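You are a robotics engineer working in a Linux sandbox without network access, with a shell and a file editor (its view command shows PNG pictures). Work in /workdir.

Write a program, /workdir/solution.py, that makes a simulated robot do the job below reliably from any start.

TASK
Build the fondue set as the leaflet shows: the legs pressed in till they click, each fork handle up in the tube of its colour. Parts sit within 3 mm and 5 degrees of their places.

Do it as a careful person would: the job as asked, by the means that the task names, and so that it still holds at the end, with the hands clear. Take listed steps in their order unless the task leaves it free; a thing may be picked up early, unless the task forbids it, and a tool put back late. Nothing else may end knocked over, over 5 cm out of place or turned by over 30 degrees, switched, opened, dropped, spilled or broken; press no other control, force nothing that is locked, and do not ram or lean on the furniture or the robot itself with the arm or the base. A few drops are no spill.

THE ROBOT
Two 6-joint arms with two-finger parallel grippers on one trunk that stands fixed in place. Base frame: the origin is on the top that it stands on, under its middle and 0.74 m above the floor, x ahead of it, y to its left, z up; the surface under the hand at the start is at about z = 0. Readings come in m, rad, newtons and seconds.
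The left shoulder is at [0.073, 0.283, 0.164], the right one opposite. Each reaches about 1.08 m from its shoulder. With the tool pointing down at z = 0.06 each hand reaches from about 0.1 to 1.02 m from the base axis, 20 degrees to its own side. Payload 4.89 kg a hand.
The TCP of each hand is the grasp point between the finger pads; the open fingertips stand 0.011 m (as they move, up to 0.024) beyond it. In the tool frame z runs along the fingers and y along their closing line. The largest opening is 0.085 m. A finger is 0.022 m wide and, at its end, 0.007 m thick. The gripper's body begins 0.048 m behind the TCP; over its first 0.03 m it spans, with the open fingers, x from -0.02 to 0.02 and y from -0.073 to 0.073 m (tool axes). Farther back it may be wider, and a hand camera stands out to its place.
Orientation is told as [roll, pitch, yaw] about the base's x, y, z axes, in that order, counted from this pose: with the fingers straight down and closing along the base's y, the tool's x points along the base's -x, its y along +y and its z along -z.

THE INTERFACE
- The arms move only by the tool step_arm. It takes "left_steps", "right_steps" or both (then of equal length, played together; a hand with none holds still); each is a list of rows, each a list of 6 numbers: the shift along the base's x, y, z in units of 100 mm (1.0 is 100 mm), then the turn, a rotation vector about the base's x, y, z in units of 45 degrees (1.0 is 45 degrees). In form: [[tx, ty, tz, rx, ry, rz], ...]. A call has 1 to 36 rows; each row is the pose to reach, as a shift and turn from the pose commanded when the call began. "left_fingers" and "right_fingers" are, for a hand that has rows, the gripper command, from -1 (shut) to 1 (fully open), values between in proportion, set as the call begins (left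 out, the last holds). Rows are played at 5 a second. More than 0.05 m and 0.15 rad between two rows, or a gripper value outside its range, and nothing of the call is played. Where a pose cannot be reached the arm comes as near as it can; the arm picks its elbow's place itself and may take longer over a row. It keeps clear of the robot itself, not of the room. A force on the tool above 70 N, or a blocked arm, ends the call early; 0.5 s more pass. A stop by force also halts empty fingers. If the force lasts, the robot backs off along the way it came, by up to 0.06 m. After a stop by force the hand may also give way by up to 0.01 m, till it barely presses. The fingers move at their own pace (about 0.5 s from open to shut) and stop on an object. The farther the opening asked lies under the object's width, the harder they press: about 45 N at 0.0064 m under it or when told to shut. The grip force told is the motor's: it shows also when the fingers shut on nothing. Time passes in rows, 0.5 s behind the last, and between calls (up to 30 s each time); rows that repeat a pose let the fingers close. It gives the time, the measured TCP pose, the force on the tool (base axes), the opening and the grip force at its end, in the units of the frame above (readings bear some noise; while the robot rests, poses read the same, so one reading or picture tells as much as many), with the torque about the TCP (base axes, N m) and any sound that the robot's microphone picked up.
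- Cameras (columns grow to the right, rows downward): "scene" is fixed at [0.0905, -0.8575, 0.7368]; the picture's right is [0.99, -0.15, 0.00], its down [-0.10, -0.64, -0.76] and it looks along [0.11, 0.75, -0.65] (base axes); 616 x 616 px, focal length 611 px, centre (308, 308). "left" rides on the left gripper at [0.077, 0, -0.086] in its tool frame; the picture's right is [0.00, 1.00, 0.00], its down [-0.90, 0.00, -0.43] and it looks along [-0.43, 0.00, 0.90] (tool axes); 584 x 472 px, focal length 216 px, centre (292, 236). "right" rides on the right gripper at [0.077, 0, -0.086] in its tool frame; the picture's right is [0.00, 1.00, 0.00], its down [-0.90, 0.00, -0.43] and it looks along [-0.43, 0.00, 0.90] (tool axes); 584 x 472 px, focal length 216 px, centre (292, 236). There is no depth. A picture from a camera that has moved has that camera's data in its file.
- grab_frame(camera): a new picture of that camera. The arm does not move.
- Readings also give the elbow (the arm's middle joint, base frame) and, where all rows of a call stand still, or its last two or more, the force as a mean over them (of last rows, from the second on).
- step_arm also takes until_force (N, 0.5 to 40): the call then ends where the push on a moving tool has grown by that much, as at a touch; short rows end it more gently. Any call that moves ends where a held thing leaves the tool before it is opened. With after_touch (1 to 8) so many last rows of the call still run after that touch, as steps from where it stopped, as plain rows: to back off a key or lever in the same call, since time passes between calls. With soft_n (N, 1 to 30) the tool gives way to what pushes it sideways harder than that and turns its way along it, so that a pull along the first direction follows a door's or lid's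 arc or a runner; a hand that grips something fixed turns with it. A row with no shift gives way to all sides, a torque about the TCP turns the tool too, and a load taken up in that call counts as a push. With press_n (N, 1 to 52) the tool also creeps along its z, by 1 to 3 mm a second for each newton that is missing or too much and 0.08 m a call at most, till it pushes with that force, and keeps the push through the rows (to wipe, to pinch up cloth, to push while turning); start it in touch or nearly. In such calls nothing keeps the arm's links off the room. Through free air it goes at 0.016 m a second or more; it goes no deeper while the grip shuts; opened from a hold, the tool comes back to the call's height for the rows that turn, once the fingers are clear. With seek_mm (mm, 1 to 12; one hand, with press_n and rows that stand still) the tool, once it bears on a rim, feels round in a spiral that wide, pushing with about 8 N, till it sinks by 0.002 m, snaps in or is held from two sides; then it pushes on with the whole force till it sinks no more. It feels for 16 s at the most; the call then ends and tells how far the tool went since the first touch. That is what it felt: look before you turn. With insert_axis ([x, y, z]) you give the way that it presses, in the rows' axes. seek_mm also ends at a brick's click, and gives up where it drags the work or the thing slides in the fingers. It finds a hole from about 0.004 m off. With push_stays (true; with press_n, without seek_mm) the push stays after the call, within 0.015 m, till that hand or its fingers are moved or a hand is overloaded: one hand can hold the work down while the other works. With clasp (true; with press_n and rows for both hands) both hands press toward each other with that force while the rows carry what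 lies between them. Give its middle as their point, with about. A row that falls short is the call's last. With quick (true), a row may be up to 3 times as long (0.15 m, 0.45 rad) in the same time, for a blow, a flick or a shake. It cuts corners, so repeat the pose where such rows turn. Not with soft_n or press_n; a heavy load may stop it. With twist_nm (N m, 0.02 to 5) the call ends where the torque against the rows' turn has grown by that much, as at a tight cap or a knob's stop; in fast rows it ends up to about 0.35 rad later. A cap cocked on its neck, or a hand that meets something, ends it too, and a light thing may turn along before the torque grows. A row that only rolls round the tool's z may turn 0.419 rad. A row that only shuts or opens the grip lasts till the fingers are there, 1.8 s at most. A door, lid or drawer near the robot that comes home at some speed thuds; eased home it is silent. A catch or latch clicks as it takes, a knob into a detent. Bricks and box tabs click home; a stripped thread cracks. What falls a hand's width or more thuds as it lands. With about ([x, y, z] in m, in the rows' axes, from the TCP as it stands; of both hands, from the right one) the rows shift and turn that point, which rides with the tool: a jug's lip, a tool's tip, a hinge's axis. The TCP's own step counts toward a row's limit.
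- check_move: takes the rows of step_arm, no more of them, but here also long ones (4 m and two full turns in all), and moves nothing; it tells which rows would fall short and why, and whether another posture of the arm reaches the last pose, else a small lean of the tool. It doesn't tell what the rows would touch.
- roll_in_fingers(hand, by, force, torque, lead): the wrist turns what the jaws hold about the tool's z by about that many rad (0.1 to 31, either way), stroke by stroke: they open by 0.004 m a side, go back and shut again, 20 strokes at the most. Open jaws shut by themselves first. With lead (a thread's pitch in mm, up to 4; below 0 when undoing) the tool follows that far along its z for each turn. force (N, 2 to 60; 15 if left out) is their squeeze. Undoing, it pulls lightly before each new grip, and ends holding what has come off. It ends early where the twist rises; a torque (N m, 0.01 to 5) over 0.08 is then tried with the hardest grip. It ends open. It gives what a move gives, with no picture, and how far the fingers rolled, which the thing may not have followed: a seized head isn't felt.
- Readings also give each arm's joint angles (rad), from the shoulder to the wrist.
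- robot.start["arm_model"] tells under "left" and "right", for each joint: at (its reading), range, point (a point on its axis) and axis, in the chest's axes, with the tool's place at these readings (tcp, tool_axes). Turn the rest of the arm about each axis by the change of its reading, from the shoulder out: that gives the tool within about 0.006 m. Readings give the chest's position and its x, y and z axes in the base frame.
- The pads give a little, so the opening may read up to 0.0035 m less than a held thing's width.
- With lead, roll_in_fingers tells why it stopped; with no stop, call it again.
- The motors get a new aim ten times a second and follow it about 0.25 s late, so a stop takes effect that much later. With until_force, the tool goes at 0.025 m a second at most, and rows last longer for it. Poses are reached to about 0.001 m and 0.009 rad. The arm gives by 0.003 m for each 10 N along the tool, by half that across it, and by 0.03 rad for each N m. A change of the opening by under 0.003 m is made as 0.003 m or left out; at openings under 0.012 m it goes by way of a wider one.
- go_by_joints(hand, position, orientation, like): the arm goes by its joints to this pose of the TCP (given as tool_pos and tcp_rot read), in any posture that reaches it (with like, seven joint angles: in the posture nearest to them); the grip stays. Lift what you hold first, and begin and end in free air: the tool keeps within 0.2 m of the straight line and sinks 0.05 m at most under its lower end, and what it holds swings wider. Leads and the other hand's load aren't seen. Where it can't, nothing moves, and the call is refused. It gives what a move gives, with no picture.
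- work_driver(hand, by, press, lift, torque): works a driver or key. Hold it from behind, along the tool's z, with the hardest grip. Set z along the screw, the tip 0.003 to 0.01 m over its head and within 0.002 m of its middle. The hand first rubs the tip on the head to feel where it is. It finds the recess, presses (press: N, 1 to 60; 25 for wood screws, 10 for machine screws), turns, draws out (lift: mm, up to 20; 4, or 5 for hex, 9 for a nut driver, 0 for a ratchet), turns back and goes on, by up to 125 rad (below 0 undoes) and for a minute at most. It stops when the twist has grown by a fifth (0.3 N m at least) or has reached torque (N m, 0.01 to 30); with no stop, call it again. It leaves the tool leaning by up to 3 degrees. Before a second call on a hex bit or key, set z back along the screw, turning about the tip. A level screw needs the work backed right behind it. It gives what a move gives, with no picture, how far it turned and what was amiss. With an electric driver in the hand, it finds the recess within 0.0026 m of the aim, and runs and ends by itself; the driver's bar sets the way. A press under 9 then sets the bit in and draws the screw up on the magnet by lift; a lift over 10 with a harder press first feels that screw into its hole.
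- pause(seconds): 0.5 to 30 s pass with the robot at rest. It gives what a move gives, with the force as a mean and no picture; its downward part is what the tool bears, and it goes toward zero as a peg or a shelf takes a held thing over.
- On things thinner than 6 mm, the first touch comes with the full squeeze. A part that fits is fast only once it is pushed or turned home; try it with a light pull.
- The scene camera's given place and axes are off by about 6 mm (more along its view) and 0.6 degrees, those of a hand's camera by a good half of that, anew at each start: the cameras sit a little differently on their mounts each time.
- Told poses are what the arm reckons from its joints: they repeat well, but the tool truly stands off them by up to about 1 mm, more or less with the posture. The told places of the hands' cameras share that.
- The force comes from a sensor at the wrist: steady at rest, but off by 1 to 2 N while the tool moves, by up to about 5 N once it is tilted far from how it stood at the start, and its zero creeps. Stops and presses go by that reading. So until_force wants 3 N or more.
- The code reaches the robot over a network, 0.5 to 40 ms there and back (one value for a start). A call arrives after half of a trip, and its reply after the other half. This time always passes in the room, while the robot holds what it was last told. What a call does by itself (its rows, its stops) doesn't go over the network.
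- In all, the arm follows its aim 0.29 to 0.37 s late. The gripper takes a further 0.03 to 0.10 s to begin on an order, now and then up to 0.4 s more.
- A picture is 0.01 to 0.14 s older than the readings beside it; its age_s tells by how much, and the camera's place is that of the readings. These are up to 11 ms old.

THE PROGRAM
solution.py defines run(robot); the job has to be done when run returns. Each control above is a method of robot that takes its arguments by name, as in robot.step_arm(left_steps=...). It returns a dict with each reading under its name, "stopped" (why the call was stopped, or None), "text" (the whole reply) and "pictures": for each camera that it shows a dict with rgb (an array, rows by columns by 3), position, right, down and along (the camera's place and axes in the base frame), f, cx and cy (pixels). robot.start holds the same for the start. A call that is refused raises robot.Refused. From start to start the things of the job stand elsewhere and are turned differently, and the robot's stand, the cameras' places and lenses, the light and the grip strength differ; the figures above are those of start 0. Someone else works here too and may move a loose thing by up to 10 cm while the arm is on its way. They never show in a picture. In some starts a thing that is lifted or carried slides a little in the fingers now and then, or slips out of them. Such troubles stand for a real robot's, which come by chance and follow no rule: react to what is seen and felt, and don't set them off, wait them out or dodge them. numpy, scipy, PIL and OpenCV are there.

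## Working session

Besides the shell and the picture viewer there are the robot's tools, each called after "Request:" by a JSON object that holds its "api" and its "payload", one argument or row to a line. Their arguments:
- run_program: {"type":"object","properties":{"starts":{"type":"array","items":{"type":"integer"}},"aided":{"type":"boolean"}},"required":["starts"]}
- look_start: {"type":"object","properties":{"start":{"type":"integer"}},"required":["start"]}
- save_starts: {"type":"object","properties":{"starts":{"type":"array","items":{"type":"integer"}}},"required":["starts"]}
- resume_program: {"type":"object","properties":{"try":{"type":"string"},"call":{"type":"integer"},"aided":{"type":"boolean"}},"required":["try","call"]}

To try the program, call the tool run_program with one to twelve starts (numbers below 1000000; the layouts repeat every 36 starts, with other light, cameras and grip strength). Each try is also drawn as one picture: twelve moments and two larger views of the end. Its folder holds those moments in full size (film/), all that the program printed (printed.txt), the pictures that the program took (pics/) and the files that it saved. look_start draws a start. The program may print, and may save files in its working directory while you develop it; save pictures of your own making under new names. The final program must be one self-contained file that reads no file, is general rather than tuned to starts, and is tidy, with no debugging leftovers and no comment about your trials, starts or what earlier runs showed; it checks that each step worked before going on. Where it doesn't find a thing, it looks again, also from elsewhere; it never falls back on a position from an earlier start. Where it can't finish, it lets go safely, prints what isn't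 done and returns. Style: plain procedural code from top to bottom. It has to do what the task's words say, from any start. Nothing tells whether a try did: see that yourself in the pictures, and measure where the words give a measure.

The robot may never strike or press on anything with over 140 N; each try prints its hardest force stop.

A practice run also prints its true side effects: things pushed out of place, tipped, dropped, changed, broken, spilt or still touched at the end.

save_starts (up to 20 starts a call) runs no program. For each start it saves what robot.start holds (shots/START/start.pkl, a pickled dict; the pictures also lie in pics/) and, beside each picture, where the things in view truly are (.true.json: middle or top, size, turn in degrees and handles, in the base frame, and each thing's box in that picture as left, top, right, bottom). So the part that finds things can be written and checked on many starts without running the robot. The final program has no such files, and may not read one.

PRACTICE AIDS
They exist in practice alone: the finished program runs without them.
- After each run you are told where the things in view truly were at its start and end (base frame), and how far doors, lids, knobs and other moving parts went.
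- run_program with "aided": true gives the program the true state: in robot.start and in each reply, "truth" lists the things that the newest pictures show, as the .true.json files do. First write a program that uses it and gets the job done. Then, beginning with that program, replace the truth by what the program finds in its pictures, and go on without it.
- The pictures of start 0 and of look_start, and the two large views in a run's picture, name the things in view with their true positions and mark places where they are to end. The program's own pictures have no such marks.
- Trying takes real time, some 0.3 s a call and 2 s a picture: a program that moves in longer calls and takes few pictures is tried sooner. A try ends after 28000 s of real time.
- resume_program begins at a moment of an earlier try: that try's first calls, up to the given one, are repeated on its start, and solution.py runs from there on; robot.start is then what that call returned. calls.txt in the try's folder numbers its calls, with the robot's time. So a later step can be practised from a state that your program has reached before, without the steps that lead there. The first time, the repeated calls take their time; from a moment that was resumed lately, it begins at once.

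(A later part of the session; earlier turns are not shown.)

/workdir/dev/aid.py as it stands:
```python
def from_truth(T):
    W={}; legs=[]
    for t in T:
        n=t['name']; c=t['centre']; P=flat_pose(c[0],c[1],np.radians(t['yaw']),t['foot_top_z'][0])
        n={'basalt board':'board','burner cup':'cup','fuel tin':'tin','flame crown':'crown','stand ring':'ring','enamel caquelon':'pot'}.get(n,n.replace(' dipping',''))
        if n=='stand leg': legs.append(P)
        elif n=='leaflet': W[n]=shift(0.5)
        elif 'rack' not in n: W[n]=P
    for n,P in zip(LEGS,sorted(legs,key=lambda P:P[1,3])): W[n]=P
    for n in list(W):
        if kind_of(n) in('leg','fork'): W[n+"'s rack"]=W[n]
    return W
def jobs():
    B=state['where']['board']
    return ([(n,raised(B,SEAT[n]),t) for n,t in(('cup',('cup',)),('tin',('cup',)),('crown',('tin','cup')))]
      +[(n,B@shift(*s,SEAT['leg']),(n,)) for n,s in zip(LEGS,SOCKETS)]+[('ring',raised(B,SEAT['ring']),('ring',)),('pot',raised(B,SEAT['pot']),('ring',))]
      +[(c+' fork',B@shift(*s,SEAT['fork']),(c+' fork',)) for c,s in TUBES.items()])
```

```bash
cd /workdir && cat dev/src/50_outlines.py dev/src/52_vision.py
```

```text
# ---------------------------------------------------------------- what the parts look like

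# An outline is an array with a row for each piece of edge: its point, its direction, two normals that must
# face the camera for it to show, the radius of the rod whose side it is, and the paint on its left.
HUES = {"red": (0, 35), "orange": (14, 40), "yellow": (46, 40), "green": (125, 65), "teal": (188, 40), "blue": (226, 42)}
PAINTS = ("any", "dark", *HUES)
NOWHERE = np.zeros(3)


def edge_rows(points, directions, paint, first=NOWHERE, second=NOWHERE, radius=0.0):
    columns = np.broadcast_arrays(points, directions, first, second)
    return np.concatenate([*columns, np.tile([radius, PAINTS.index(paint)], (len(points), 1))], 1)


def circle(radius, height, paint, count, spot=(0, 0), hole=False, facing=0, seen_from=1):
    """A level circle. With facing, only the part whose wall faces the camera (1) or away from it (-1)."""
    angles = np.arange(count) * 2 * np.pi / count
    outward = np.stack([np.cos(angles), np.sin(angles), 0 * angles], -1)
    wall = -outward if hole else outward
    return edge_rows([*spot, height] + radius * outward, seen_from * np.cross(UP, wall), paint, seen_from * UP, facing * wall)


def sides(radius, bottom, top, paint, count, spot=(0, 0)):
    points = np.linspace([*spot, bottom], [*spot, top], count + 2)[1:-1]
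    return np.concatenate([edge_rows(points, sign * UP, paint, radius=radius) for sign in (1, -1)])


def ends(radius, bottom, top, paint, count, spot=(0, 0), hole=False):
    """The two ends of a drum, as far as they stand against the background."""
    return np.concatenate([circle(radius, top, paint, count, spot, hole, -1), circle(radius, bottom, paint, count, spot, hole, 1),
                           circle(radius, top, paint, count, spot, hole, 1, -1), circle(radius, bottom, paint, count, spot, hole, -1, -1)])


def line(start, end, paint, count, facing=0):
    direction = unit(np.subtract(end, start))
    return edge_rows(np.linspace(start, end, count + 2)[1:-1], direction, paint, UP, facing * np.cross(direction, UP))


def half_turned(rows):
    return np.concatenate([rows, rows * ([-1, -1, 1] * 4 + [1, 1])])


def tube(colour, spot):
    return [ends(TUBE_RADIUS, BOARD_TOP, TUBE_TOP, colour, 16, spot), sides(TUBE_RADIUS, BOARD_TOP, TUBE_TOP, colour, 8, spot)]


def make_outlines():
    length, width = BOARD_HALF
    collar = [circle(COLLAR_RADIUS, COLLAR_TOP, "yellow", 36), circle(0.0298, COLLAR_TOP, "yellow", 36, hole=True, facing=-1),
              circle(0.0293, BOARD_TOP, "yellow", 36, hole=True, facing=1)]
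    board = collar + [half_turned(np.concatenate([
        line((length, 0.01 - width, BOARD_TOP), (length, width - 0.01, BOARD_TOP), "any", 14, -1),
        line((length - 0.01, width, BOARD_TOP), (0.01 - length, width, BOARD_TOP), "any", 18, -1)]))]
    for spot in SOCKETS:
        board += [circle(SOCKET_RADIUS, SOCKET_TOP, "yellow", 20, spot, facing=-1), circle(0.0086, SOCKET_TOP, "dark", 14, spot),
                  circle(0.0109, BOARD_TOP, "yellow", 14, spot, facing=1)]
    for colour, spot in TUBES.items():
        board += tube(colour, spot)
    cup = [circle(0.0282, 0.0237, "any", 48), circle(0.0253, 0.0237, "any", 48), circle(0.025, 0.0036, "any", 36, hole=True, facing=1)]
    tin = [ends(0.0231, 0.0004, 0.0313, "teal", 36), circle(0.019, 0.0322, "teal", 48, hole=True)]
    crown = [ends(0.0275, 0.0, 0.017, "yellow", 48), ends(0.0078, 0.0143, 0.017, "yellow", 16, hole=True)]
    ring = [ends(0.076, 0.0006, 0.010, "dark", 60), ends(RING_INNER, 0.0006, 0.010, "dark", 48, hole=True)]
    rim = [circle(0.0669, 0.070, "orange", 60, facing=-1), circle(0.0631, 0.070, "orange", 72, hole=True)]
    handle = [(0.068, -0.0174, 0.0605), (0.0875, -0.0174, 0.0605), (0.0875, 0.0174, 0.0605), (0.068, 0.0174, 0.0605)]
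    leg = [sides(0.0069, 0.026, 0.088, "dark", 10), circle(0.0069, 0.088, "dark", 24, facing=-1)]
    outlines = {
        "collar": collar, "board": board, "round ring": ring, "round pot": rim,
        "cup face": cup[1:], "tin face": tin[1:], "crown face": crown[1:], "cup": cup, "tin": tin, "crown": crown,
        "lying cup": cup[:2] + [ends(0.0282, 0.0, 0.0237, "any", 36), sides(0.0282, 0.0, 0.0237, "any", 8)],
        "lying tin": tin + [sides(0.0234, 0.0, 0.032, "teal", 10)], "lying crown": crown + [sides(0.0276, 0.0, 0.017, "yellow", 6)],
        "ring": ring + [circle(0.004, 0.010, "dark", 12, spot) for spot in SOCKETS],
        "pot": rim + [half_turned(np.concatenate([line(a, b, "orange", 6) for a, b in zip(handle, handle[1:])]))],
        "leg": leg + [sides(0.0069, 0.0, 0.026, "dark", 5), circle(0.0066, 0.0, "dark", 16, facing=1)],
        "racked leg": leg + [circle(0.0075, RACK_TOP - RACK_FLOOR, "dark", 16, facing=1)],
        "held leg": [sides(0.0069, 0.03, 0.07, "dark", 6), circle(0.0069, 0.088, "dark", 48, facing=-1)],
        "leg bar": [sides(0.0069, 0.0, 0.088, "dark", 10)],
        "lying leg": [sides(0.0069, 0.0, 0.088, "dark", 10), ends(0.0068, 0.0, 0.088, "dark", 20), sides(0.003, 0.089, 0.098, "any", 4)],
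        "leg hole": [circle(0.0075, RACK_TOP - RACK_FLOOR, "dark", 16)], "fork hole": [circle(0.0034, RACK_TOP - RACK_FLOOR, "dark", 16)]}
    for colour in TUBES:
        outlines[colour + " tube"] = tube(colour, (0, 0))
        outlines[colour + " handle"] = [sides(0.0056, 0.125, 0.185, colour, 9), circle(0.006, 0.1838, colour, 20, facing=-1)]
        handle_ends = [circle(0.006, 0.1838, "any", 40, facing=-1), circle(0.0055, 0.115, "any", 20, facing=1)]
        fork = outlines[colour + " handle"] + handle_ends + [sides(0.0061, 0.115, 0.185, "any", 5), sides(0.0017, 0.056, 0.112, "any", 4)]
        outlines[colour + " fork"] = fork
        outlines["held " + colour + " fork"] = handle_ends + [sides(0.0059, 0.118, 0.15, colour, 6), sides(0.0017, 0.03, 0.112, "any", 5)]
        outlines[colour + " fork bar"] = [sides(0.0056, 0.115, 0.185, colour, 10)]
        outlines["lying " + colour + " fork"] = [sides(0.0059, 0.117, 0.185, colour, 10), ends(0.005, 0.112, 0.1845, colour, 16),
                                                 sides(0.0017, 0.015, 0.11, "any", 8)]
        outlines["racked " + colour + " fork"] = fork + [circle(0.0034, RACK_TOP - RACK_FLOOR, "dark", 24, facing=1)]
    return {name: np.concatenate(pieces).astype(np.float32) for name, pieces in outlines.items()}


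OUTLINES = make_outlines()


# ---------------------------------------------------------------- pictures

def balanced(rgb):
    """The picture's colours, with the grey table as the white point."""
    rgb = rgb.astype(np.float32)
    pixels = rgb[:260:4, ::4].reshape(-1, 3)
    grey = pixels[(np.ptp(pixels, axis=1) < 0.3 * pixels.max(1)) & (pixels.max(1) > 60)]
    grey = grey if len(grey) > 50 else np.full((1, 3), 170.0)
    return rgb / np.median(grey[grey.sum(1) >= np.median(grey.sum(1))], 0).astype(np.float32)


def paint_maps(rgb):
    """How much of each paint every pixel shows."""
    tone = rgb.mean(2) / (rgb.mean(2) + 0.6)
    red, green, blue = np.moveaxis(rgb / (rgb.max(2, keepdims=True) + 0.35), 2, 0)
    a, b = red - (green + blue) / 2, (green - blue) * 0.866
    maps = [1.5 * tone, -1.5 * tone]
    for hue, spread in np.radians(list(HUES.values())):
        along, across = a * np.cos(hue) + b * np.sin(hue), b * np.cos(hue) - a * np.sin(hue)
        maps.append(np.maximum(along - abs(across) / np.tan(spread) - 0.04, 0))
    return np.array(maps, np.float32)


def masked(view, shapes):
    """The view without what lies behind these convex shapes, each given by its corners."""
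    limits = np.full_like(view["sight"], np.inf)
    for points in sorted((apply(inverse(camera_of(view)), corners) for corners in shapes), key=lambda points: -points[:, 2].mean()):
        if points[:, 2].min() > 0.005:
            pixels = points[:, :2] / points[:, 2:] * view["focal"] + view["centre"]
            cv2.fillConvexPoly(limits, cv2.convexHull(np.round(pixels).astype(np.int32)), points[:, 2].mean())
    return dict(view, sight=np.minimum(view["sight"], limits))


def robot_shapes(hand, tool, gap, postures):
    """The fingers, arms and trunk, as far as they may stand in this hand's picture."""
    tip, half = fingertip_reach(gap), gap / 2
    pad = [(0.012, half - 0.0003, tip + 0.001), (0.012, half + 0.008, tip + 0.001),
           (0.012, half - 0.0003, tip - 0.04), (0.012, half + 0.016, tip - 0.04)]
    links = [(0.015, half + 0.004, tip - 0.032), (0.015, half + 0.02, tip - 0.032), (0.02, 0.01, -0.06), (0.018, 0.05 + 0.3 * half, -0.06)]
    fingers = [apply(tool, [(k * x, sign * y, z) for x, y, z in corners for k in (-1, 1)]) for sign in (-1, 1) for corners in (pad, links)]
    own = np.concatenate(arm_balls(skeleton(hand, postures[hand]), gap)[:2], 1)[0]
    around = unit(np.random.default_rng(0).normal(size=(60, 3)))
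    feet = [base + around * [0.078, 0.078, 0.02] for base in state["base"].values()]
    balls = np.concatenate([own[1:], body_of(OTHER[hand], postures[OTHER[hand]])[1:], TRUNK])
    return fingers + feet + [ball[:3] + ball[3] * around for ball in balls]


def part_shape(name, pose):
    radius, height = SIZE[kind_of(name)]
    levels = [(0.003, 0.0), (radius, 0.115)] if name in FORKS else [(radius, 0.0)]
    return apply(pose, np.concatenate([circle(r + 0.0008, z, "any", 24)[:, :3] for r, z in levels + [(radius, height)]]))


def make_view(hand, picture, tool, gap, postures):
    pose, rgb = shift(*picture["position"]), balanced(picture["rgb"])
    pose[:3, :3] = Rotation.from_matrix(np.transpose([picture["right"], picture["down"], picture["along"]])).as_matrix()
    view = {"hand": hand, "told": pose, "focal": float(picture["f"]), "centre": np.float32([picture["cx"], picture["cy"]]) - 0.5,
            "maps": paint_maps(rgb), "colours": np.moveaxis(rgb, 2, 0).copy(), "sight": np.zeros(rgb.shape[:2], np.float32), "spots": {}}
    smooth = [cv2.GaussianBlur(layer, (0, 0), 0.8) for layer in view["maps"]]
    slopes = np.array([[cv2.Sobel(layer, -1, k, 1 - k) / 8 for layer in smooth] for k in (1, 0)]).reshape(2, -1)
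    view["slopes"] = slopes / np.sqrt((slopes ** 2).sum(0) + 0.025 ** 2)
    view["sight"][3:385, 3:-3] = np.inf
    return masked(view, robot_shapes(hand, tool, gap, postures))


def look(hand):
    reply = state["robot"].grab_frame(camera=hand)
    return make_view(hand, reply["pictures"][hand], tool_pose(hand), gap_of(hand), {side: posture_now(side) for side in HANDS})


def camera_of(view):
    return view["told"] @ state["mount"][view["hand"]]


def project(view, outline, pose, offsets=np.zeros((1, 3)), shear=1.0):
    """Where the outline lies in the picture when the part is at the pose, shifted by each offset (each piece by its shear).

    Gives the pieces' points and outward normals in the camera's frame and their pixels, each as an array of
    coordinates by offsets by pieces, then the pixels' numbers, and which pieces show.
    """
    to_camera = inverse(camera_of(view))
    placed = (to_camera @ pose).astype(np.float32)
    points, directions, first, second = ((placed[:3, :3] @ outline[:, k:k + 3].T)[:, None] for k in (0, 3, 6, 9))
    points = points + placed[:3, 3, None, None] + (to_camera[:3, :3] @ offsets.T).astype(np.float32)[:, :, None] * shear
    normals = np.array([points[k - 2] * directions[k - 1] - points[k - 1] * directions[k - 2] for k in range(3)])
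    normals /= np.sqrt((normals ** 2).sum(0) + 1e-12)
    points += outline[:, 12] * normals
    pixels = points[:2] * (view["focal"] / np.maximum(points[2], 0.001)) + view["centre"][:, None, None]
    height, width = view["sight"].shape
    numbers = np.clip(pixels[1] + 0.5, 0, height - 1).astype(np.int32) * width + np.clip(pixels[0] + 0.5, 0, width - 1).astype(np.int32)
    shown = (abs(points[2]) < view["sight"].take(numbers)) & ((first * points).sum(0) <= 0) & ((second * points).sum(0) <= 0)
    return points, normals, pixels, numbers, shown


def agreement(view, outline, pose, offsets=np.zeros((1, 3)), shear=1.0):
    """For each offset, how well the picture's edges run along the outline (1 at best), and how much of it shows."""
    paints = outline[:, 13].astype(np.int32)
    _, normals, _, numbers, shown = project(view, outline, pose, offsets, shear)
    slopes = view["slopes"].take(numbers + paints * view["sight"].size, axis=1)
    along = -(slopes * normals[:2]).sum(0) / np.sqrt((normals[:2] ** 2).sum(0) + 1e-12)
    values = np.where(paints == 0, 2 * along ** 2 - (slopes ** 2).sum(0), along * abs(along))
    full = np.where(outline[:, 8] < 0, 0, np.where(outline[:, 9:12].any(1), 0.5, 1)).sum()
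    return (values * shown).sum(1) / np.maximum(shown.sum(1), 0.5 * full), np.minimum(shown.sum(1) / full, 1)


def edge_errors(view, outline, pose, reach):
    """Finds the edge near each piece of the outline: its point, normal (per pixel), distance in pixels, strength and row."""
    points, normals, pixels, _, shown = project(view, outline, pose)
    points, normals, pixels, paints = points[:, shown].T, normals[:, shown].T, pixels[:, shown].T, outline[shown[0], 13]
    outward, steps = unit(normals[:, :2]), np.arange(-reach - 1.5, reach + 1.6, 0.25)
    colours = painted = 0.0
    for aside in (-0.7, 0.0, 0.7):
        x, y = np.moveaxis((pixels + aside * outward[:, ::-1] * [-1, 1])[:, None] + outward[:, None] * steps[:, None], -1, 0)
        painted = painted + map_coordinates(view["maps"], [paints[:, None] + 0 * steps, y, x], order=1, mode="nearest") / 3
        colours = colours + np.array([map_coordinates(layer, [y, x], order=1, mode="nearest") for layer in view["colours"]]) / 3
    steep = 4 * np.sqrt((gaussian_filter1d(colours, 2.0, axis=2, order=1) ** 2).mean(0))
    drops = np.where(paints[:, None] == 0, steep, -4 * gaussian_filter1d(painted, 3.0, axis=1, order=1))
    peaks = (steep[:, 1:-1] >= steep[:, :-2]) & (steep[:, 1:-1] > steep[:, 2:]) & (abs(steps[1:-1]) <= reach)
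    merit = peaks * (drops * steep * np.exp(-2 * (steps / reach) ** 2))[:, 1:-1]
    k, index = merit.argmax(1) + 1, np.arange(len(points))
    before, best, after = steep[index, k - 1], steep[index, k], steep[index, k + 1]
    errors = steps[k] + 0.125 * (before - after) / np.minimum(before - 2 * best + after, -1e-9)
    strengths = np.minimum(best / 0.12, 1) * np.minimum(drops[index, k] / 0.05, 1)
    good = (merit.max(1) > 0) & (strengths > 0.08)
    per_pixel = view["focal"] / points[:, 2] / np.linalg.norm(normals[:, :2], axis=1)
    return points[good], (normals * per_pixel[:, None])[good], errors[good], strengths[good], np.flatnonzero(shown[0])[good]


def as_seen(view, outline, pose):
    """The pieces of the outline that show clearly in the picture, moved onto the edges found there."""
    _, normals, errors, strengths, rows = edge_errors(view, outline, pose, 2)
    seen = outline[rows]
    seen[:, :3] += (normals * (errors / dot(normals, normals))[:, None]) @ (inverse(camera_of(view)) @ pose)[:3, :3]
    return seen[strengths > 0.3]


def fit(views, outline, pose, slack, pivot=None, reaches=(4, 3, 2, 1.5, 1.5), mount_slack=0.0):
    """Moves the pose till the outline lies on the pictures' edges.

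    slack is the likely size of the shifts and turns along the pivot's axes. With mount_slack the camera's
    seat on the hand is corrected too.
    """
    pivot, hand = pose if pivot is None else pivot, views[0]["hand"]
    slack, change = np.concatenate([slack, mount_slack * np.array([1, 1, 1, 3, 3, 3])]), np.zeros(12)
    start, mount = inverse(pivot) @ pose, state["mount"][hand]
    for reach in reaches:
        rows, errors, strengths = [], [], []
        for view in views:
            points, normals, error, strength, _ = edge_errors(view, outline, pose, reach)
            frame = inverse(pivot) @ camera_of(view)
            local = normals @ frame[:3, :3].T
            rows.append(np.hstack([local, np.cross(apply(frame, points) - change[:3], local), -normals, -np.cross(points, normals)]))
            errors.append(error)
            strengths.append(strength)
        rows, strengths = np.concatenate(rows), np.concatenate(strengths)
        rows, wanted, step = rows * slack, np.concatenate(errors) + rows @ change, change / np.maximum(slack, 1e-12)
        for width in (reach / 2, reach / 3, reach / 4):
            weights = strengths / (1 + ((wanted - rows @ step) / width) ** 2) / 0.6 ** 2
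            step = np.linalg.solve(rows.T * weights @ rows + np.eye(12), rows.T * weights @ wanted)
        change = step * slack
        pose, state["mount"][hand] = pivot @ small_pose(change[:6]) @ start, mount @ small_pose(change[6:])
    return pose


def search(view, outline, pose, low, high, step):
    """The level shifts of the pose, between two corners, that suit the picture best, as poses."""
    offsets = grid(low, high, step)
    outline = outline if lying(pose) else outline[outline[:, 8] >= 0]
    mixed = outline[np.random.default_rng(0).permutation(len(outline))]
    for count, keep in ((12, len(offsets) // 6 + 1000), (36, 1000), (len(mixed), 300)):
        scores = [agreement(view, mixed[:count], pose, chunk)[0] for chunk in np.array_split(offsets, len(offsets) // 2000 + 1)]
        offsets = offsets[np.argsort(-np.concatenate(scores))[:keep]]
    found = []
    while len(offsets) and len(found) < 5:
        found.append(shift(*offsets[0]) @ pose)
        offsets = offsets[np.linalg.norm(offsets - offsets[0], axis=1) > 0.02]
    return found
```

```bash
cd /workdir && cat dev/src/54_find.py; cat dev/e12.py; cat dev/n.sh; W=170 sh dev/n.sh 25 55 555 590
```

```text
# ---------------------------------------------------------------- finding the things

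TABLE = ((-0.06, -0.78), (0.62, 0.78))
NEARBY = grid((-0.01, -0.01), (0.01, 0.01), 0.0025)
CLOSE_BY = grid((-0.001, -0.001), (0.001, 0.001), 0.001)
LEANS = np.radians(np.arange(-3, 3.1, 0.75))
PERIOD = {"board": 2 * np.pi, "ring": 2 * np.pi / 3, "pot": np.pi}
# How well an outline has to show, from afar and from close by; plain shapes are easily mistaken.
LEAST_RATING = {"board": 0.24, "cup": 0.42, "tin": 0.18, "crown": 0.24, "leg": 0.6, "ring": 0.45, "pot": 0.2, "fork": 0.36}
LEAST_SCORE = {"board": 0.17, "cup": 0.33, "tin": 0.27, "crown": 0.27, "leg": 0.45, "ring": 0.4, "pot": 0.24, "fork": 0.27}
GOOD_RATING = {kind: least + 0.08 for kind, least in LEAST_RATING.items()}


def plain_outline(name):
    """The outline that a part has however it is turned."""
    kind = kind_of(name)
    return {"ring": "round ring", "pot": "round pot", "leg": "racked leg", "fork": name.replace("fork", "handle")}.get(kind, kind)


def full_outline(name, pose, racked=False):
    prefix = "lying " if name in RODS + DRUMS and lying(pose) else "racked " if racked else ""
    return prefix + (name if name in FORKS else kind_of(name))


def variants_of(kind):
    """The turns and leans, about a standing thing's plain outline, that it may have."""
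    if kind == "fork":
        return [shift(z=0.16) @ turn("x", a) @ turn("y", b) @ shift(z=-0.16) for a in LEANS for b in LEANS]
    return [turn("z", yaw) for yaw in np.arange(-0.5, 0.5, 0.04 / PERIOD[kind]) * PERIOD[kind]] if kind in PERIOD else [np.eye(4)]


def rating(views, outline, pose, offsets=NEARBY, unseen=0.0):
    """How well the outline shows near the pose, over all the views; near views count more. With no view it is unseen."""
    scores, shares = np.array([(score.max(), share.mean()) for score, share in
                               (agreement(view, OUTLINES[outline], pose, offsets) for view in views)]).T
    distances = np.array([np.linalg.norm(view["told"][:3, 3] - pose[:3, 3]) for view in views])
    weights = (shares * 0.5 / np.maximum(distances, 0.3)) ** 2
    return (scores @ weights + 0.3 * unseen) / (weights.sum() + 0.3)


def distinct(found):
    """The finds, each a rating and a pose, with the best first and none of them twice."""
    kept = []
    for find in sorted(found, key=lambda find: -find[0]):
        if all(apart(find[1], other[1]) > 0.015 for other in kept):
            kept.append(find)
    return kept


def sightings(views, outline, origin, area=TABLE):
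    """The places on the table where the outline may be, posed like the origin, as (rating, pose, view), the likeliest first."""
    found, key = [], (outline, origin.tobytes())
    for view in views:
        if key not in view["spots"]:
            view["spots"][key] = search(view, OUTLINES[outline], origin, *area, 0.004)
        found += [(rating(views, outline, pose), pose, view) for pose in view["spots"][key]]
    return distinct(found)


def refine(name, views, outline, pose, reaches=(4, 3, 2, 1.5, 1.5)):
    """Fits a standing thing to the pictures."""
    kind = kind_of(name)
    lean = {"leg": 0.008, "fork": 0.02}.get(kind, 0.0)
    return fit(views, OUTLINES[outline], pose, [0.004, 0.004, 0, lean, lean, 0.04 * (kind in PERIOD)], reaches=reaches)


def refine_fallen(name, views, outline, pose, slack, reaches=(4, 3, 2, 1.5, 1.5)):
    """Fits a part to the pictures with its height and slope left free."""
    slacks = slack * np.array([1, 1, 1, 12, 12, 12 * (name in PERIOD)])
    return fit(views, OUTLINES[outline], pose, slacks, pose @ shift(z=BULK[kind_of(name)]), reaches)


def settle_fallen(name, views, pose):
    """The rating and pose of a fallen part that is roughly at this pose, whichever way round it lies."""
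    kind, bulk = kind_of(name), shift(z=BULK[kind_of(name)])
    flip = bulk @ turn("x", np.pi) @ inverse(bulk)
    pose = refine_fallen(name, views, plain_outline(name) if name in PERIOD else full_outline(name, pose), pose, 0.01, (8, 6, 5, 4, 3, 2))
    if name in DRUMS:
        pose = max(pose, pose @ flip, key=lambda pose: rating(views, name + " face", pose, CLOSE_BY, unseen=0.2))
    else:
        variants = [np.eye(4), flip] if name in RODS and lying(pose) else variants_of(kind)
        pose = max((pose @ variant for variant in variants), key=lambda pose: rating(views, full_outline(name, pose), pose, CLOSE_BY))
    pose = refine_fallen(name, views, full_outline(name, pose), pose, 0.004, (2, 2, 1.5))
    return rating(views, full_outline(name, pose), pose, CLOSE_BY) * is_possible(name, pose), pose


def find_board(views):
    """The board's rating and pose, starting from its collar and from each of its tubes."""
    known = state["where"].get("board")
    options = [] if known is None else [(rating([without_parts(view) for view in views], "board", known, unseen=GOOD_RATING["board"]), known)]
    if options and options[0][0] >= GOOD_RATING["board"]:
        return options[0]
    for outline, spot in [("collar", (0, 0))] + [(colour + " tube", spot) for colour, spot in TUBES.items()]:
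        for _, pose, view in sightings(views, outline, shift())[:2]:
            poses = [pose @ variant @ shift(-spot[0], -spot[1]) for variant in variants_of("board")]
            pose = max(poses, key=lambda pose: agreement(view, OUTLINES["board"], pose, NEARBY[::10] / 3)[0].max())
            clear = [without_parts(view, pose) for view in views]
            pose = refine("board", clear, "board", pose)
            options.append((rating(clear, "board", pose), pose))
    return max(options, key=lambda option: option[0])


def doubt(name, pose):
    """What is taken off a rating at a place where a close look has found nothing."""
    return 0.1 * sum(apart(pose, missed) < 0.03 for missed in state["missed"][name])


def find_part(name, views, taken):
    """The rating and pose of a loose part that is where it was, or stands clear of the blocks that are taken."""
    kind, known, racked = kind_of(name), state["where"].get(name), name in RODS

    def is_free(pose):
        return block_gaps(np.array([[*pose[:2, 3], 0, 0]]), taken) > 0.7 * SIZE[kind][0]

    options = [(0.0, None)]
    if known is not None and (name in state["fallen"] or is_free(known)):
        options = [(rating(views, full_outline(name, known, in_rack(name)), known, unseen=GOOD_RATING[kind]), known)]
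    if options[0][0] >= GOOD_RATING[kind]:
        return options[0]
    for score, pose, _ in sightings(views, plain_outline(name), shift(z=RACK_FLOOR * racked)):
        if len(options) < 4 and is_free(pose):
            pose = refine(name, views, plain_outline(name), pose, (3, 2, 2)) if not racked else pose
            if kind in PERIOD:
                pose = max((pose @ variant for variant in variants_of(kind)), key=lambda pose: rating(views, kind, pose, NEARBY))
            score = np.sqrt(max(score, 0) * max(rating(views, full_outline(name, pose, racked), pose), 0))
            options.append((score - doubt(name, pose), pose))
    return max(options, key=lambda option: option[0])


def is_possible(name, pose):
    """Whether a fallen part can be there: it isn't sunk in the table, and it isn't a tube or another rod."""
    where, kind = state["where"], kind_of(name)
    others = [block for rod in RODS if rod in where and rod != name for block in blocks_of(rod, where[rod])]
    foot, bulk, top = apply(pose, [[0, 0, 0], [0, 0, BULK[kind]], [0, 0, SIZE[kind][1]]])
    room = block_gaps(np.array([[*bulk, 0]]), blocks_of("board", where["board"]) + others)
    return min(foot[2], top[2]) > -0.012 and (name not in RODS or room > 0.003)


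def find_fallen(name, views):
    """Where a part that has slipped from the hand may be, even aslant on other things, as (rating, pose), the likeliest first."""
    kind, slip = kind_of(name), state["slipped"][kind_of(name)]
    radius, height = SIZE[kind]
    on_side = [flat_pose(0, 0, yaw, radius + 0.007) @ turn("y", np.pi / 2) @ shift(z=-BULK[kind]) for yaw in np.radians(np.arange(0, 180, 10))]
    if name in RODS:
        outline = (name if name in FORKS else kind) + " bar"
        searches = [(outline, origin, TABLE) for origin in on_side]
        searches += [(outline, flat_pose(*slip[:2, 3], yaw, 0.016) @ turn("y", lean), ((-0.14, -0.14), (0.14, 0.14)))
                     for lean, count in ((0, 1), (0.25, 6), (0.5, 12), (0.8, 16), (1.15, 20)) for yaw in np.arange(count) * 2 * np.pi / count]
    else:
        searches = [(plain_outline(name), shift(z=level), TABLE) for level in np.arange(0.0, 0.12, 0.02)]
    if name in DRUMS:
        searches += [("lying " + name, origin, TABLE) for origin in on_side[::2] + [shift(z=height + 0.007) @ turn("x", np.pi)]]

    def merit(score, pose):
        return score - doubt(name, pose) - 0.4 * max(apart(pose, slip) - 0.3, 0), pose

    found = [merit(score, pose) for wanted in searches for score, pose, _ in sightings(views, *wanted)]
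    options = []
    for _, pose in sorted(found, key=lambda sighting: -sighting[0]):
        if len(options) < 30 and is_possible(name, pose):
            options.append(merit(*settle_fallen(name, views, pose)))
    return distinct(options)


def set_board(pose):
    state["where"]["board"] = pose
    state["where"].update({name: pose @ on_board for name, on_board in state["aboard"].items()})


def forget(name):
    state["where"].pop(name, None)
    state["aboard"].pop(name, None)
    state["fallen"].discard(name)


def push_back_leaflet(blocks):
    """The leaflet stands behind everything that has been seen on the table."""
    far = max(x + abs(np.cos(yaw)) * length + abs(np.sin(yaw)) * width + rounding for x, _, yaw, length, width, rounding, _ in blocks)
    state["where"]["leaflet"] = shift(max(far, state["where"].get("leaflet", shift())[0, 3]))


def find_things(views):
    """Notes where the board and the loose parts are, and forgets those that are gone; gives those that aren't seen well."""
    where, doubtful = state["where"], []
    score, pose = find_board(views)
    if score >= LEAST_RATING["board"]:
        set_board(pose)
    if "board" not in where:
        return doubtful
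    taken = blocks_of("board", where["board"])
    for name in sorted(PARTS, key=lambda name: name in LEGS and name not in where):
        if name in state["aboard"]:
            continue
        score, pose = find_part(name, views, np.array(taken))
        # What has slipped may have landed any way up, a leg even on its foot, so a new place needs a closer look.
        landed = kind_of(name) in state["slipped"] and pose is not where.get(name)
        if landed or score < GOOD_RATING[kind_of(name)]:
            doubtful.append(name)
        found = score >= LEAST_RATING[kind_of(name)] and not (landed and name in LEGS)
        if not found or pose is not where.get(name):
            forget(name)
        if found and name not in state["fallen"]:
            if name in RODS and name not in where:
                where[name + "'s rack"] = pose
            where[name] = pose
            taken += blocks_of(name, pose)
    push_back_leaflet(taken)
    return doubtful


def without_parts(view, board=None, load=None):
    """The view without the parts on the board and the carried one, for a clear look at the board."""
    board = state["where"]["board"] if board is None else board
    parts = [(name, board @ on_board) for name, on_board in state["aboard"].items()] + ([load] if load else [])
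    return masked(view, [part_shape(name, pose) for name, pose in parts])


def score_of(view, outline, pose):
    return agreement(view, OUTLINES[outline], pose)[0][0]


def upright(pose, pivot=0.0):
    """The pose of a leaning part once it is set upright about the point of its axis at this height."""
    return flat_pose(*apply(pose, [0, 0, pivot])[:2], yaw_of(pose), pose[2, 3])


def in_rack(name):
    rack, pose = state["where"].get(name + "'s rack"), state["where"].get(name)
    if rack is None or pose is None or lying(pose):
        return False
    return np.linalg.norm(rack[:3, 3] - pose[:3, 3]) < 0.02


def stance(name, pose):
    """The pose in which a part is gripped: a fallen one as it lies, any other upright."""
    if lying(pose) and not upside_down(pose):
        return pose @ turn("z", np.arctan2(-pose[2, 1], -pose[2, 0]))
    return pose if name in state["fallen"] else upright(pose, 0.018 * in_rack(name))


def locate(name, views, guess, span=0.014, any_turn=False):
    """The pose of a part that is near the guess, from close views, the nearest last; None if it isn't there."""
    kind, view, outline = kind_of(name), views[-1], full_outline(name, guess, in_rack(name))
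    if name == "pot" and not any_turn:
        # From the grasp the handles are hardly in view, so the turn stays as it was seen from above.
        outline = "round pot"
    if name in RODS and name in state["aboard"]:
        return locate_top(name, view, guess)
    if name in state["fallen"]:
        pose = refine_fallen(name, views, outline, guess, 0.0005)
    elif name in RODS and len(views) > 1:
        pose = refine(name, views, outline, guess)
    else:
        views, pose = [view], search(view, OUTLINES[plain_outline(name)], upright(guess), (-span, -span), (span, span), 0.001)[0]
        if kind in PERIOD:
            pose = refine(name, views, plain_outline(name), pose)
        if any_turn or name in FORKS:
            pose = max((pose @ variant for variant in variants_of(kind)),
                       key=lambda pose: agreement(view, OUTLINES[outline], pose, NEARBY[::10] / 10)[0].max())
        pose = refine(name, views, outline, pose)
    if name in RODS and lean_of(pose) < 0.015:
        # So slight a lean can't last: the rod stands flat on its foot.
        pose = fit(views, OUTLINES[outline], upright(pose, SIZE[kind][1] / 2), [0.002, 0.002, 0, 0, 0, 0], reaches=(4, 2, 1.5))
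    return pose if score_of(view, outline, pose) > LEAST_SCORE[kind] else None


def locate_top(name, view, guess):
    """The pose of a leg or fork whose foot is held where the guess has it; None if its top isn't seen."""
    outline, guess, height = full_outline(name, guess, name in LEGS), upright(guess), SIZE[kind_of(name)][1]
    foot, tops = shift(*guess[:3, 3]), grid((-0.08, -0.08), (0.08, 0.08), 0.0025)
    tops = tops[np.linalg.norm(tops, axis=1) < 0.08]
    x, y, _ = tops[agreement(view, OUTLINES[outline], guess, height * tops, OUTLINES[outline][:, 2] / height)[0].argmax()]
    pose = foot @ small_pose([0, 0, 0, -y, x, 0]) @ inverse(foot) @ guess
    pose = fit([view], OUTLINES[outline], pose, [0.0001, 0.0001, 0, 0.01, 0.01, 0], foot, (2, 2, 1.5, 1.5))
    return pose if score_of(view, outline, pose) > LEAST_SCORE[kind_of(name)] else None


def locate_board(view, load=None):
    """Corrects the board's pose from a close view; tells whether it was where it had been."""
    view, outline = without_parts(view, load=load), OUTLINES["board"]
    pose = search(view, outline, state["where"]["board"], (-0.006, -0.006), (0.006, 0.006), 0.001)[0]
    share = agreement(view, outline, pose)[1][0]
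    pose = fit([view], outline, pose, [0.002, 0.002, 0, 0, 0, 0.006 if share > 0.4 else 0.001])
    if score_of(view, "board", pose) < LEAST_SCORE["board"] * min(1, 2 * share):
        return False
    set_board(pose)
    return True


def held_pose(name, view, tool, in_tool):
    """Where the part is in the fingers now; it may have slid or swung between the pads."""
    outline, before, by_rim = state["held outline"], tool @ in_tool, name in ("ring", "pot")
    pivot = flat_pose(*tool[:2, 3], np.arctan2(-tool[0, 1], tool[1, 1]), tool[2, 3])
    slides = np.stack(np.meshgrid(np.arange(-8, 9), [0], np.arange(-20, 5)), -1).reshape(-1, 3) @ pivot[:3, :3].T * 0.00075
    options = []
    for swing in np.radians(np.arange(-5, 6)):
        pose = pivot @ turn("y", swing) @ inverse(pivot) @ before
        scores = agreement(view, outline, pose, slides)[0] - 12 * np.linalg.norm(slides, axis=1) - 2 * abs(swing)
        options.append((scores.max(), shift(*slides[scores.argmax()]) @ pose))
    slack = [0.002, 0.0003, 0.002, 0.03 if by_rim else 0.002, 0.012, 0.015 * by_rim]
    pose = fit([view], outline, max(options, key=lambda option: option[0])[1], slack, pivot, (2, 2, 1.5) if name in RODS else (4, 3, 2, 1.5))
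    gain = agreement(view, outline, pose)[0][0] - agreement(view, outline, before)[0][0]
    return inverse(tool) @ pose if gain > (0.2 if name in RODS else 0.06) else in_tool


SEED=1; DROP_KINDS=('leg','fork'); FORK_PLACINGS=1; STAGES=(LEGS,('ring',),('pot',),FORKS)
def build():
    survey(PARTS)
    pass
    all(do_stage(names) for names in STAGES)
# ---- development probe: drops parts on purpose, once each
CAP=2500
_rng=np.random.default_rng(SEED); _plan={}; _play=play
import sys as _s
def play(hand,poses,gap=None,**o):
    name=state['held'][0] if state['held'] else None
    if name and kind_of(name) in DROP_KINDS:
        if not _plan: _rng.random(int(abs(state['robot'].start['right_tool_pos'][0]*1e4))%97)
        if name not in _plan: _plan[name]=['lift' if _rng.random()<.35 else 'carry',_rng.random()]
        f=_s._getframe(1); names=[]
        while f: names.append(f.f_code.co_name); f=f.f_back
        phase='carry' if 'carry' in names else 'lift' if 'lift_out' in names and 'until_force' not in o else None
        if phase==_plan[name][0] and abs(gap_of(hand)-GRIP[kind_of(name)][0])<.004:
            if phase=='carry' and len(poses)>10 and _rng.random()<.2: _plan[name][0]='carry'; return _play(hand,poses,gap,**o)
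            _plan[name][0]='done'; k=max(1,int(_plan[name][1]*len(poses)))
            _play(hand,poses[:k]); _play(hand,(poses[k:]+[poses[-1]]*2)[:2],min(GRIP[kind_of(name)][0]+.016,.085)); dbg('DROPPED',name,phase,_fmt(state['aim'][hand]))
            rise_=raised(state['aim'][hand],.03); _play(hand,[state['aim'][hand]]*3); _play(hand,[rise_]*4,0.0)
            return False
    return _play(hand,poses,gap,**o)
#!/bin/sh
# n.sh RUN START from to : notes, compact
sed -n "${3:-1},${4:-9999}p" /workdir/runs/$(printf %03d $(expr $1 + 0))_start$2/notes.txt | grep -v "look_round\|draw_back\|  find [^b]" | sed 's/{[a-z]*_fingers:[-0-9.]*}//; s/{until_force:[0-9]*}//; s/ (left hand)//; s/ (right hand)//; s/: the force on the tool changed.*//; s/ tilt 0$//; s/^ *//; s/, / /g' | cut -c1-${W:-170}
held_pose green fork v132 score 0.16 -> 0.16  <235.6 64.7 90.8 y-167.5 l0.8> ERR -2.5 -3.0 22.3 tilt 3
board v132 True score 0.44 share 0.31 ERR 0.8 0.7 -0.3 yaw 0.5
#432 put:1517 l t=883.1 p=[0.2338 0.0637 0.2508] F=[1.4 1.8 1.1] g=0.0133  
held_pose green fork v133 score 0.13 -> 0.13  <235.0 64.2 76.2 y-167.5 l0.4> ERR -1.3 -4.4 22.7 tilt 4
board v133 True score 0.40 share 0.30 ERR 0.6 0.7 -0.3 yaw 0.5
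#434 put:1517 l t=884.4 p=[0.2339 0.0636 0.2506] F=[1.2 1.8 0.7] g=0.0133  
#435 lower:1486 l t=889.0 p=[0.2335 0.0631 0.2128] F=[0.1 -0.5 1.1] g=0.0129  ['stopped in row 21
#436 lower:1488 l t=906.3 p=[0.2334 0.0641 0.2115] F=[0.4 -1.2 7.3] g=0.0129 {press_n:8 seek_mm:4} ['the left tool went since the first touch: [-0.0001 0.001 -0.0013]']
#437 rise:1389 l t=907.1 p=[0.233 0.0642 0.2115] F=[0.4 0.1 5.2] g=0.0129  
#438 lower:1490 l t=908.2 p=[0.2334 0.0646 0.2114] F=[-0.3 -0.9 0.7] g=0.0129  ['stopped in row 3
lower [green fork left <233.5 63.6 190.6 y132.6 l179.6>] -> True  
put [green fork left <0.4 0.0 174.6 y-59.9 l179.6>] -> True  
#439 let_go:1393 l t=909.9 p=[0.2334 0.0646 0.2112] F=[-0.2 0.0 0.2] g=0.0425  
#440 rise:1389 l t=911.5 p=[0.2333 0.065 0.2815] F=[-0.5 -0.2 -0.9] g=0.0425  
board v134 True score 0.32 share 0.26 ERR 0.5 0.5 -0.3 yaw 0.5
locate green fork v134 score 0.33 <234.0 62.7 16.0 y-17.5 l2.1> ERR 20.9 -11.5 46.4 tilt 52
check_place [green fork v134] -> True  
<<< install  -> True  (1.3s)
#442 attempt:1623 l t=915.1 p=[0.4275 0.3644 0.2529] F=[-0.1 -0.1 0.6] g=0.0853  
>>> install [red fork left <0.0 0.0 174.2 y-165.0 l180.0> None]
locate red fork v135 score 0.84 <426.7 365.1 8.1 y-0.0 l2.0> ERR -0.3 1.0 -0.4 tilt 2
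#444 grip:1427 l t=916.8 p=[0.427 0.365 0.2424] F=[-0.5 -0.2 0.3] g=0.0422  
#445 grip:1428 l t=920.4 p=[0.4275 0.3656 0.1823] F=[-0.2 -0.6 0.9] g=0.0422  
locate red fork v136 score 0.86 <426.6 364.8 8.1 y-0.0 l2.1> ERR -0.2 0.8 -0.4 tilt 2
#447 grip:1438 l t=922.2 p=[0.4275 0.3656 0.1825] F=[0.1 -0.5 0.9] g=0.0129  
#449 grip:1449 l t=924.0 p=[0.4227 0.364 0.1823] F=[0.1 -0.2 0.5] g=0.0129  
grip [red fork left <0.0 0.0 174.2 y-165.0 l180.0> v135] -> <1.4 -0.0 174.4 y-165.0 l177.8>  
#450 lift_out:1456 l t=926.3 p=[0.4221 0.3641 0.2121] F=[-0.1 -0.1 -0.4] g=0.0129  
#451 lift_out:1460 l t=927.1 p=[0.422 0.3641 0.2258] F=[-0.2 -0.4 -0.3] g=0.0129  
#452 lift_out:1460 l t=928.1 p=[0.422 0.364 0.2521] F=[-0.3 0.0 -0.1] g=0.0292  
DROPPED red fork lift <422.2 364.1 252.3 y-165.0 l178.0>
#453 lift_out:1460 l t=929.4 p=[0.422 0.364 0.2521] F=[-0.6 -0.3 0.0] g=0.0292  
#454 lift_out:1460 l t=930.8 p=[0.422 0.3642 0.2827] F=[-0.1 -0.5 -0.2] g=0.0  
#455 let_go:1393 l t=932.6 p=[0.4221 0.3641 0.2827] F=[-0.1 -0.4 0.0] g=0.0422  
#456 rise:1389 l t=934.2 p=[0.4226 0.3642 0.3522] F=[0.0 -0.4 -0.5] g=0.0422  
lift_out [red fork left] -> None  
```

```bash
cd /workdir && cat dev/vt.py | head -60; grep -h -B1 "^ *check_place \[.* fork" runs/02[235]_start*/notes.txt | grep "locate" | awk '{for(i=1;i<=NF;i++) if($i=="score") print $(i+1), $(NF)}' | sort -n | awk '{s=s" "$1"/"$2} END {print s}' | fold -w 200 | head -20
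```

```text
import glob,pickle,sys,time,os
src=''.join(open(f).read() for f in sorted(glob.glob('/workdir/dev/src/[1-6]*.py')))
exec(src); exec(open('/workdir/dev/aid.py').read())
np.set_printoptions(precision=2,suppress=True,linewidth=200)
def load(run):
    L=pickle.load(open(run+'/log.pkl','rb'))
    for e in L: e['run']=run
    state['base']={'left':np.array([.06,.42,0]),'right':np.array([.06,-.42,0])}
    if 'base' in L[0]: state['base']=L[0]['base']; return L
    for e in L[:2]: state['base'][e['hand']]=state['base'][e['hand']]+(e['tool']-skeleton(e['hand'],e['q'][e['hand']])['poses'][0])[:3,3]*[1,1,0]
    return L
def view_of(e):
    p=dict(e['pic']); p['rgb']=cv2.imread(e['run']+'/'+e['file'])[:,:,::-1]; v=make_view(e['hand'],p,e['tool'],e['gap'],e['q']); v['rgb']=p['rgb']; return v
RUNS=sorted(glob.glob('/workdir/runs/00[56]_*'))
def calibrate_run(run,force=False):
    f=run+'/mount.pkl'
    if os.path.exists(f) and not force: state['mount']=pickle.load(open(f,'rb')); return
    L=load(run); state['mount']={h:np.eye(4) for h in HANDS}; B=from_truth(L[0]['truth']+L[1]['truth']+L[4]['truth'])['board']
    for h in HANDS:
        V=[view_of(e) for e in L if e['tag']=='calib' and e['hand']==h]
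        if not V: continue
        P=fit(V,OUTLINES['board'],B,[.005,.005,0,0,0,.03],reaches=(8,6,4,3,2,1.5,1.5),mount_slack=.003)
        m=state['mount'][h]
        print(run[-8:],h,len(V),'board',(P-B)[:2,3]*1000,round(np.degrees(wrapped(yaw_of(P)-yaw_of(B))),2),'mount',m[:3,3]*1000,np.degrees(Rotation.from_matrix(m[:3,:3]).as_rotvec()),np.array([agreement(v,OUTLINES['board'],P)[0][0] for v in V]))
    pickle.dump(state['mount'],open(f,'wb'))
def overlay(v,items,box=None,z=3,mask=False):
    im=np.ascontiguousarray(v['rgb'][:,:,::-1]).copy()
    if mask: M=v['sight']<9; im[M]=im[M]//2+np.array([0,70,0],np.uint8)
    im=cv2.resize(im,None,fx=z,fy=z,interpolation=cv2.INTER_CUBIC); pts=[]
    for o,P in items:
        _,_,px,_,sh=project(v,o,P); pts+=list(px[:,sh].T)
        for q in px[:,sh].T: cv2.circle(im,tuple(int(x) for x in np.round((q+.5)*z-.5)),1,(255,0,255),-1)
    if box:
        c=(np.min(pts,0)+np.max(pts,0))/2*z if pts else np.array([292,236])*z
        return cv2.getRectSubPix(im,box,(float(c[0]),float(c[1])))
    return im
def sheet(T,cols):
    T=list(T)
    while len(T)%cols: T.append(T[0]*0)
    cv2.imwrite('/tmp/f.jpg',np.vstack([np.hstack(T[i:i+cols]) for i in range(0,len(T),cols)]),[1,90])
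def stats(items,groups,reach=2.5):
    """items: (view,pose,mount); groups: name->rows"""
    for n,rows in groups.items():
        rows=rows.astype(np.float32); E=[];J=[];A=[];N=0
        for v,P,m in items:
            state['mount']=m
            pts,nr,er,st,_=edge_errors(v,rows,P,reach); sh=project(v,rows,P)[4].sum(); N+=sh
            loc=nr@(inverse(P)@camera_of(v))[:3,:3].T
            if len(er): E+=list(er); J+=list(np.c_[np.linalg.norm(loc[:,:2],axis=1),loc[:,2]]/1000)
            if sh>3: A.append(agreement(v,rows,P)[0][0])
        E=np.array(E);J=np.array(J)
        if len(E)>5:
            r=least_squares(lambda x:np.r_[E-J@x,.3*x[1]],[0,0],loss='cauchy',f_scale=.4)
            print(f"{n:20s} n={N:5d} fnd={len(E)/N:.2f} bias={np.median(E):5.2f}px dr={r.x[0]:5.2f} dz={r.x[1]:5.2f} mad={np.median(abs(r.fun)):.2f} agree={np.mean(A):.2f} p10={np.percentile(A,10):.2f}")
def true_pose(e,name,near=None):
    W=from_truth(e['truth']); k=kind_of(name)
    C=[P for n,P in W.items() if n==name or k=='leg' and kind_of(n)=='leg']
    return min(C,key=lambda P:apart(P,e['tool'])) if C else None
def triples(kind):
    for r in RUNS:
 0.33/52 0.36/3 0.40/3 0.40/3 0.40/3 0.40/3 0.42/0 0.42/3 0.43/2 0.43/3 0.44/1 0.44/2 0.44/3 0.44/3 0.44/4 0.45/1 0.45/3 0.45/3 0.45/3 0.45/3 0.45/3 0.45/3 0.45/4 0.46/0 0.46/0 0.46/0 0.46/2 0.46/3 0.
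46/3 0.46/3 0.46/3 0.46/4 0.47/0 0.47/0 0.47/3 0.47/3 0.47/3 0.47/4 0.47/4 0.47/4 0.48/3 0.48/3 0.48/3 0.48/3 0.48/3 0.48/3 0.49/0 0.49/0 0.49/1 0.49/1 0.49/3 0.49/3 0.49/3 0.49/3 0.50/1 0.50/1 0.50/3
 0.50/3 0.50/3 0.50/3 0.50/3 0.50/3 0.51/0 0.51/1 0.51/3 0.51/3 0.51/3 0.51/3 0.51/3 0.51/3 0.51/3 0.52/0 0.52/0 0.52/0 0.52/1 0.52/1 0.52/2 0.52/3 0.52/3 0.52/3 0.52/3 0.52/3 0.52/3 0.52/3 0.52/4 0.5
2/4 0.53/0 0.53/0 0.53/1 0.53/1 0.53/1 0.53/3 0.53/3 0.53/3 0.53/3 0.53/3 0.53/3 0.53/3 0.53/3 0.53/3 0.53/3 0.53/3 0.53/3 0.54/0 0.54/0 0.54/1 0.54/3 0.54/3 0.54/3 0.54/3 0.54/3 0.54/3 0.54/3 0.55/0 
0.55/0 0.55/0 0.55/0 0.55/0 0.55/1 0.55/1 0.55/3 0.55/3 0.55/3 0.55/3 0.55/3 0.55/3 0.55/3 0.55/3 0.55/3 0.56/1 0.56/1 0.56/3 0.56/3 0.56/3 0.56/3 0.57/0 0.57/0 0.57/0 0.57/1 0.57/3 0.57/3 0.57/3 0.57
/3 0.57/3 0.57/3 0.57/3 0.57/3 0.57/3 0.57/3 0.57/3 0.57/4 0.58/0 0.58/0 0.58/1 0.58/1 0.58/3 0.58/3 0.58/3 0.58/3 0.58/3 0.58/3 0.58/3 0.58/3 0.58/3 0.59/0 0.59/0 0.59/0 0.59/0 0.59/0 0.59/2 0.59/3 0
.59/3 0.59/3 0.59/3 0.59/3 0.59/3 0.59/3 0.59/3 0.59/3 0.60/0 0.60/0 0.60/1 0.60/1 0.60/2 0.60/3 0.60/3 0.60/3 0.60/3 0.60/3 0.60/3 0.60/3 0.60/3 0.60/3 0.60/3 0.60/3 0.60/3 0.60/3 0.60/3 0.60/3 0.60/
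3 0.61/0 0.61/0 0.61/0 0.61/1 0.61/2 0.61/2 0.61/3 0.61/3 0.61/3 0.61/3 0.61/3 0.61/3 0.61/3 0.61/3 0.61/3 0.61/3 0.61/3 0.61/3 0.61/3 0.61/3 0.61/3 0.61/3 0.61/3 0.61/3 0.61/3 0.61/3 0.61/4 0.62/0 0.
62/0 0.62/2 0.62/3 0.62/3 0.62/3 0.62/3 0.62/3 0.62/3 0.62/3 0.62/3 0.62/3 0.62/3 0.62/3 0.62/3 0.62/3 0.62/3 0.62/3 0.62/3 0.62/3 0.62/3 0.62/4 0.62/4 0.62/4 0.63/0 0.63/1 0.63/1 0.63/2 0.63/3 0.63/3
 0.63/3 0.63/3 0.63/3 0.63/3 0.63/3 0.63/3 0.63/3 0.63/3 0.63/3 0.63/3 0.63/3 0.63/3 0.63/3 0.63/3 0.63/3 0.63/3 0.63/3 0.63/3 0.63/3 0.63/3 0.64/0 0.64/2 0.64/2 0.64/3 0.64/3 0.64/3 0.64/3 0.64/3 0.6
4/3 0.64/3 0.64/3 0.64/3 0.64/3 0.64/3 0.64/3 0.64/3 0.64/3 0.64/3 0.64/3 0.64/3 0.64/4 0.64/4 0.64/4 0.65/0 0.65/0 0.65/0 0.65/0 0.65/1 0.65/2 0.65/2 0.65/3 0.65/3 0.65/3 0.65/3 0.65/3 0.65/3 0.65/3 
0.65/3 0.65/3 0.65/3 0.65/3 0.65/3 0.65/3 0.66/0 0.66/0 0.66/0 0.66/0 0.66/0 0.66/1 0.66/1 0.66/1 0.66/1 0.66/1 0.66/3 0.66/3 0.66/3 0.66/3 0.66/3 0.66/3 0.66/3 0.66/3 0.66/3 0.66/3 0.66/3 0.66/3 0.66
/3 0.66/3 0.66/3 0.66/4 0.67/0 0.67/0 0.67/0 0.67/1 0.67/3 0.67/3 0.67/3 0.67/3 0.67/3 0.67/3 0.67/3 0.67/3 0.67/3 0.67/3 0.67/3 0.67/3 0.68/0 0.68/0 0.68/0 0.68/1 0.68/1 0.68/3 0.68/3 0.68/3 0.68/3 0
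.68/3 0.68/3 0.68/3 0.68/3 0.68/3 0.68/3 0.68/3 0.68/3 0.68/3 0.68/3 0.68/4 0.68/4 0.69/0 0.69/3 0.69/3 0.69/3 0.69/3 0.69/3 0.69/3 0.69/3 0.69/3 0.69/3 0.69/3 0.69/3 0.69/3 0.70/0 0.70/0 0.70/0 0.70/
1 0.70/1 0.70/1 0.70/3 0.70/3 0.70/3 0.70/3 0.70/3 0.70/3 0.70/3 0.70/3 0.70/3 0.70/3 0.70/3 0.70/3 0.70/4 0.70/4 0.71/0 0.71/0 0.71/0 0.71/0 0.71/0 0.71/1 0.71/1 0.71/2 0.71/3 0.71/3 0.71/3 0.71/3 0.
71/3 0.71/3 0.71/3 0.71/3 0.71/3 0.71/3 0.71/3 0.71/3 0.71/3 0.71/3 0.71/3 0.71/3 0.71/3 0.71/3 0.71/3 0.71/4 0.72/0 0.72/0 0.72/0 0.72/0 0.72/1 0.72/1 0.72/1 0.72/3 0.72/3 0.72/3 0.72/3 0.72/3 0.72/3
 0.72/3 0.72/3 0.72/3 0.72/3 0.72/3 0.73/0 0.73/1 0.73/3 0.73/3 0.73/3 0.73/3 0.73/3 0.73/3 0.73/3 0.74/0 0.74/1 0.74/1 0.74/3 0.74/3 0.74/3 0.74/3 0.74/3 0.74/3 0.74/3 0.74/3 0.74/3 0.75/0 0.75/0 0.7
5/0 0.75/0 0.75/1 0.75/1 0.75/1 0.75/2 0.75/3 0.75/3 0.75/3 0.75/3 0.75/3 0.75/3 0.75/3 0.75/3 0.75/3 0.75/3 0.75/3 0.75/3 0.76/2 0.76/2 0.76/2 0.76/3 0.76/3 0.76/3 0.76/3 0.76/3 0.76/3 0.76/3 0.77/1 
0.77/2 0.77/2 0.77/3 0.77/3 0.77/3 0.77/3 0.77/3 0.77/3 0.77/3 0.77/3 0.77/3 0.78/0 0.78/0 0.78/2 0.78/3 0.78/3 0.78/3 0.78/3 0.78/3 0.78/3 0.79/0 0.79/2 0.79/2 0.79/2 0.79/3 0.79/3 0.79/3 0.79/3 0.79
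/3 0.79/3 0.79/3 0.79/3 0.79/3 0.79/3 0.79/3 0.80/0 0.80/0 0.80/0 0.80/1 0.80/3 0.80/3 0.80/3 0.80/3 0.80/3 0.80/3 0.80/3 0.80/3 0.80/3 0.80/3 0.81/0 0.81/0 0.81/0 0.81/0 0.81/0 0.81/0 0.81/1 0.81/2 0
```

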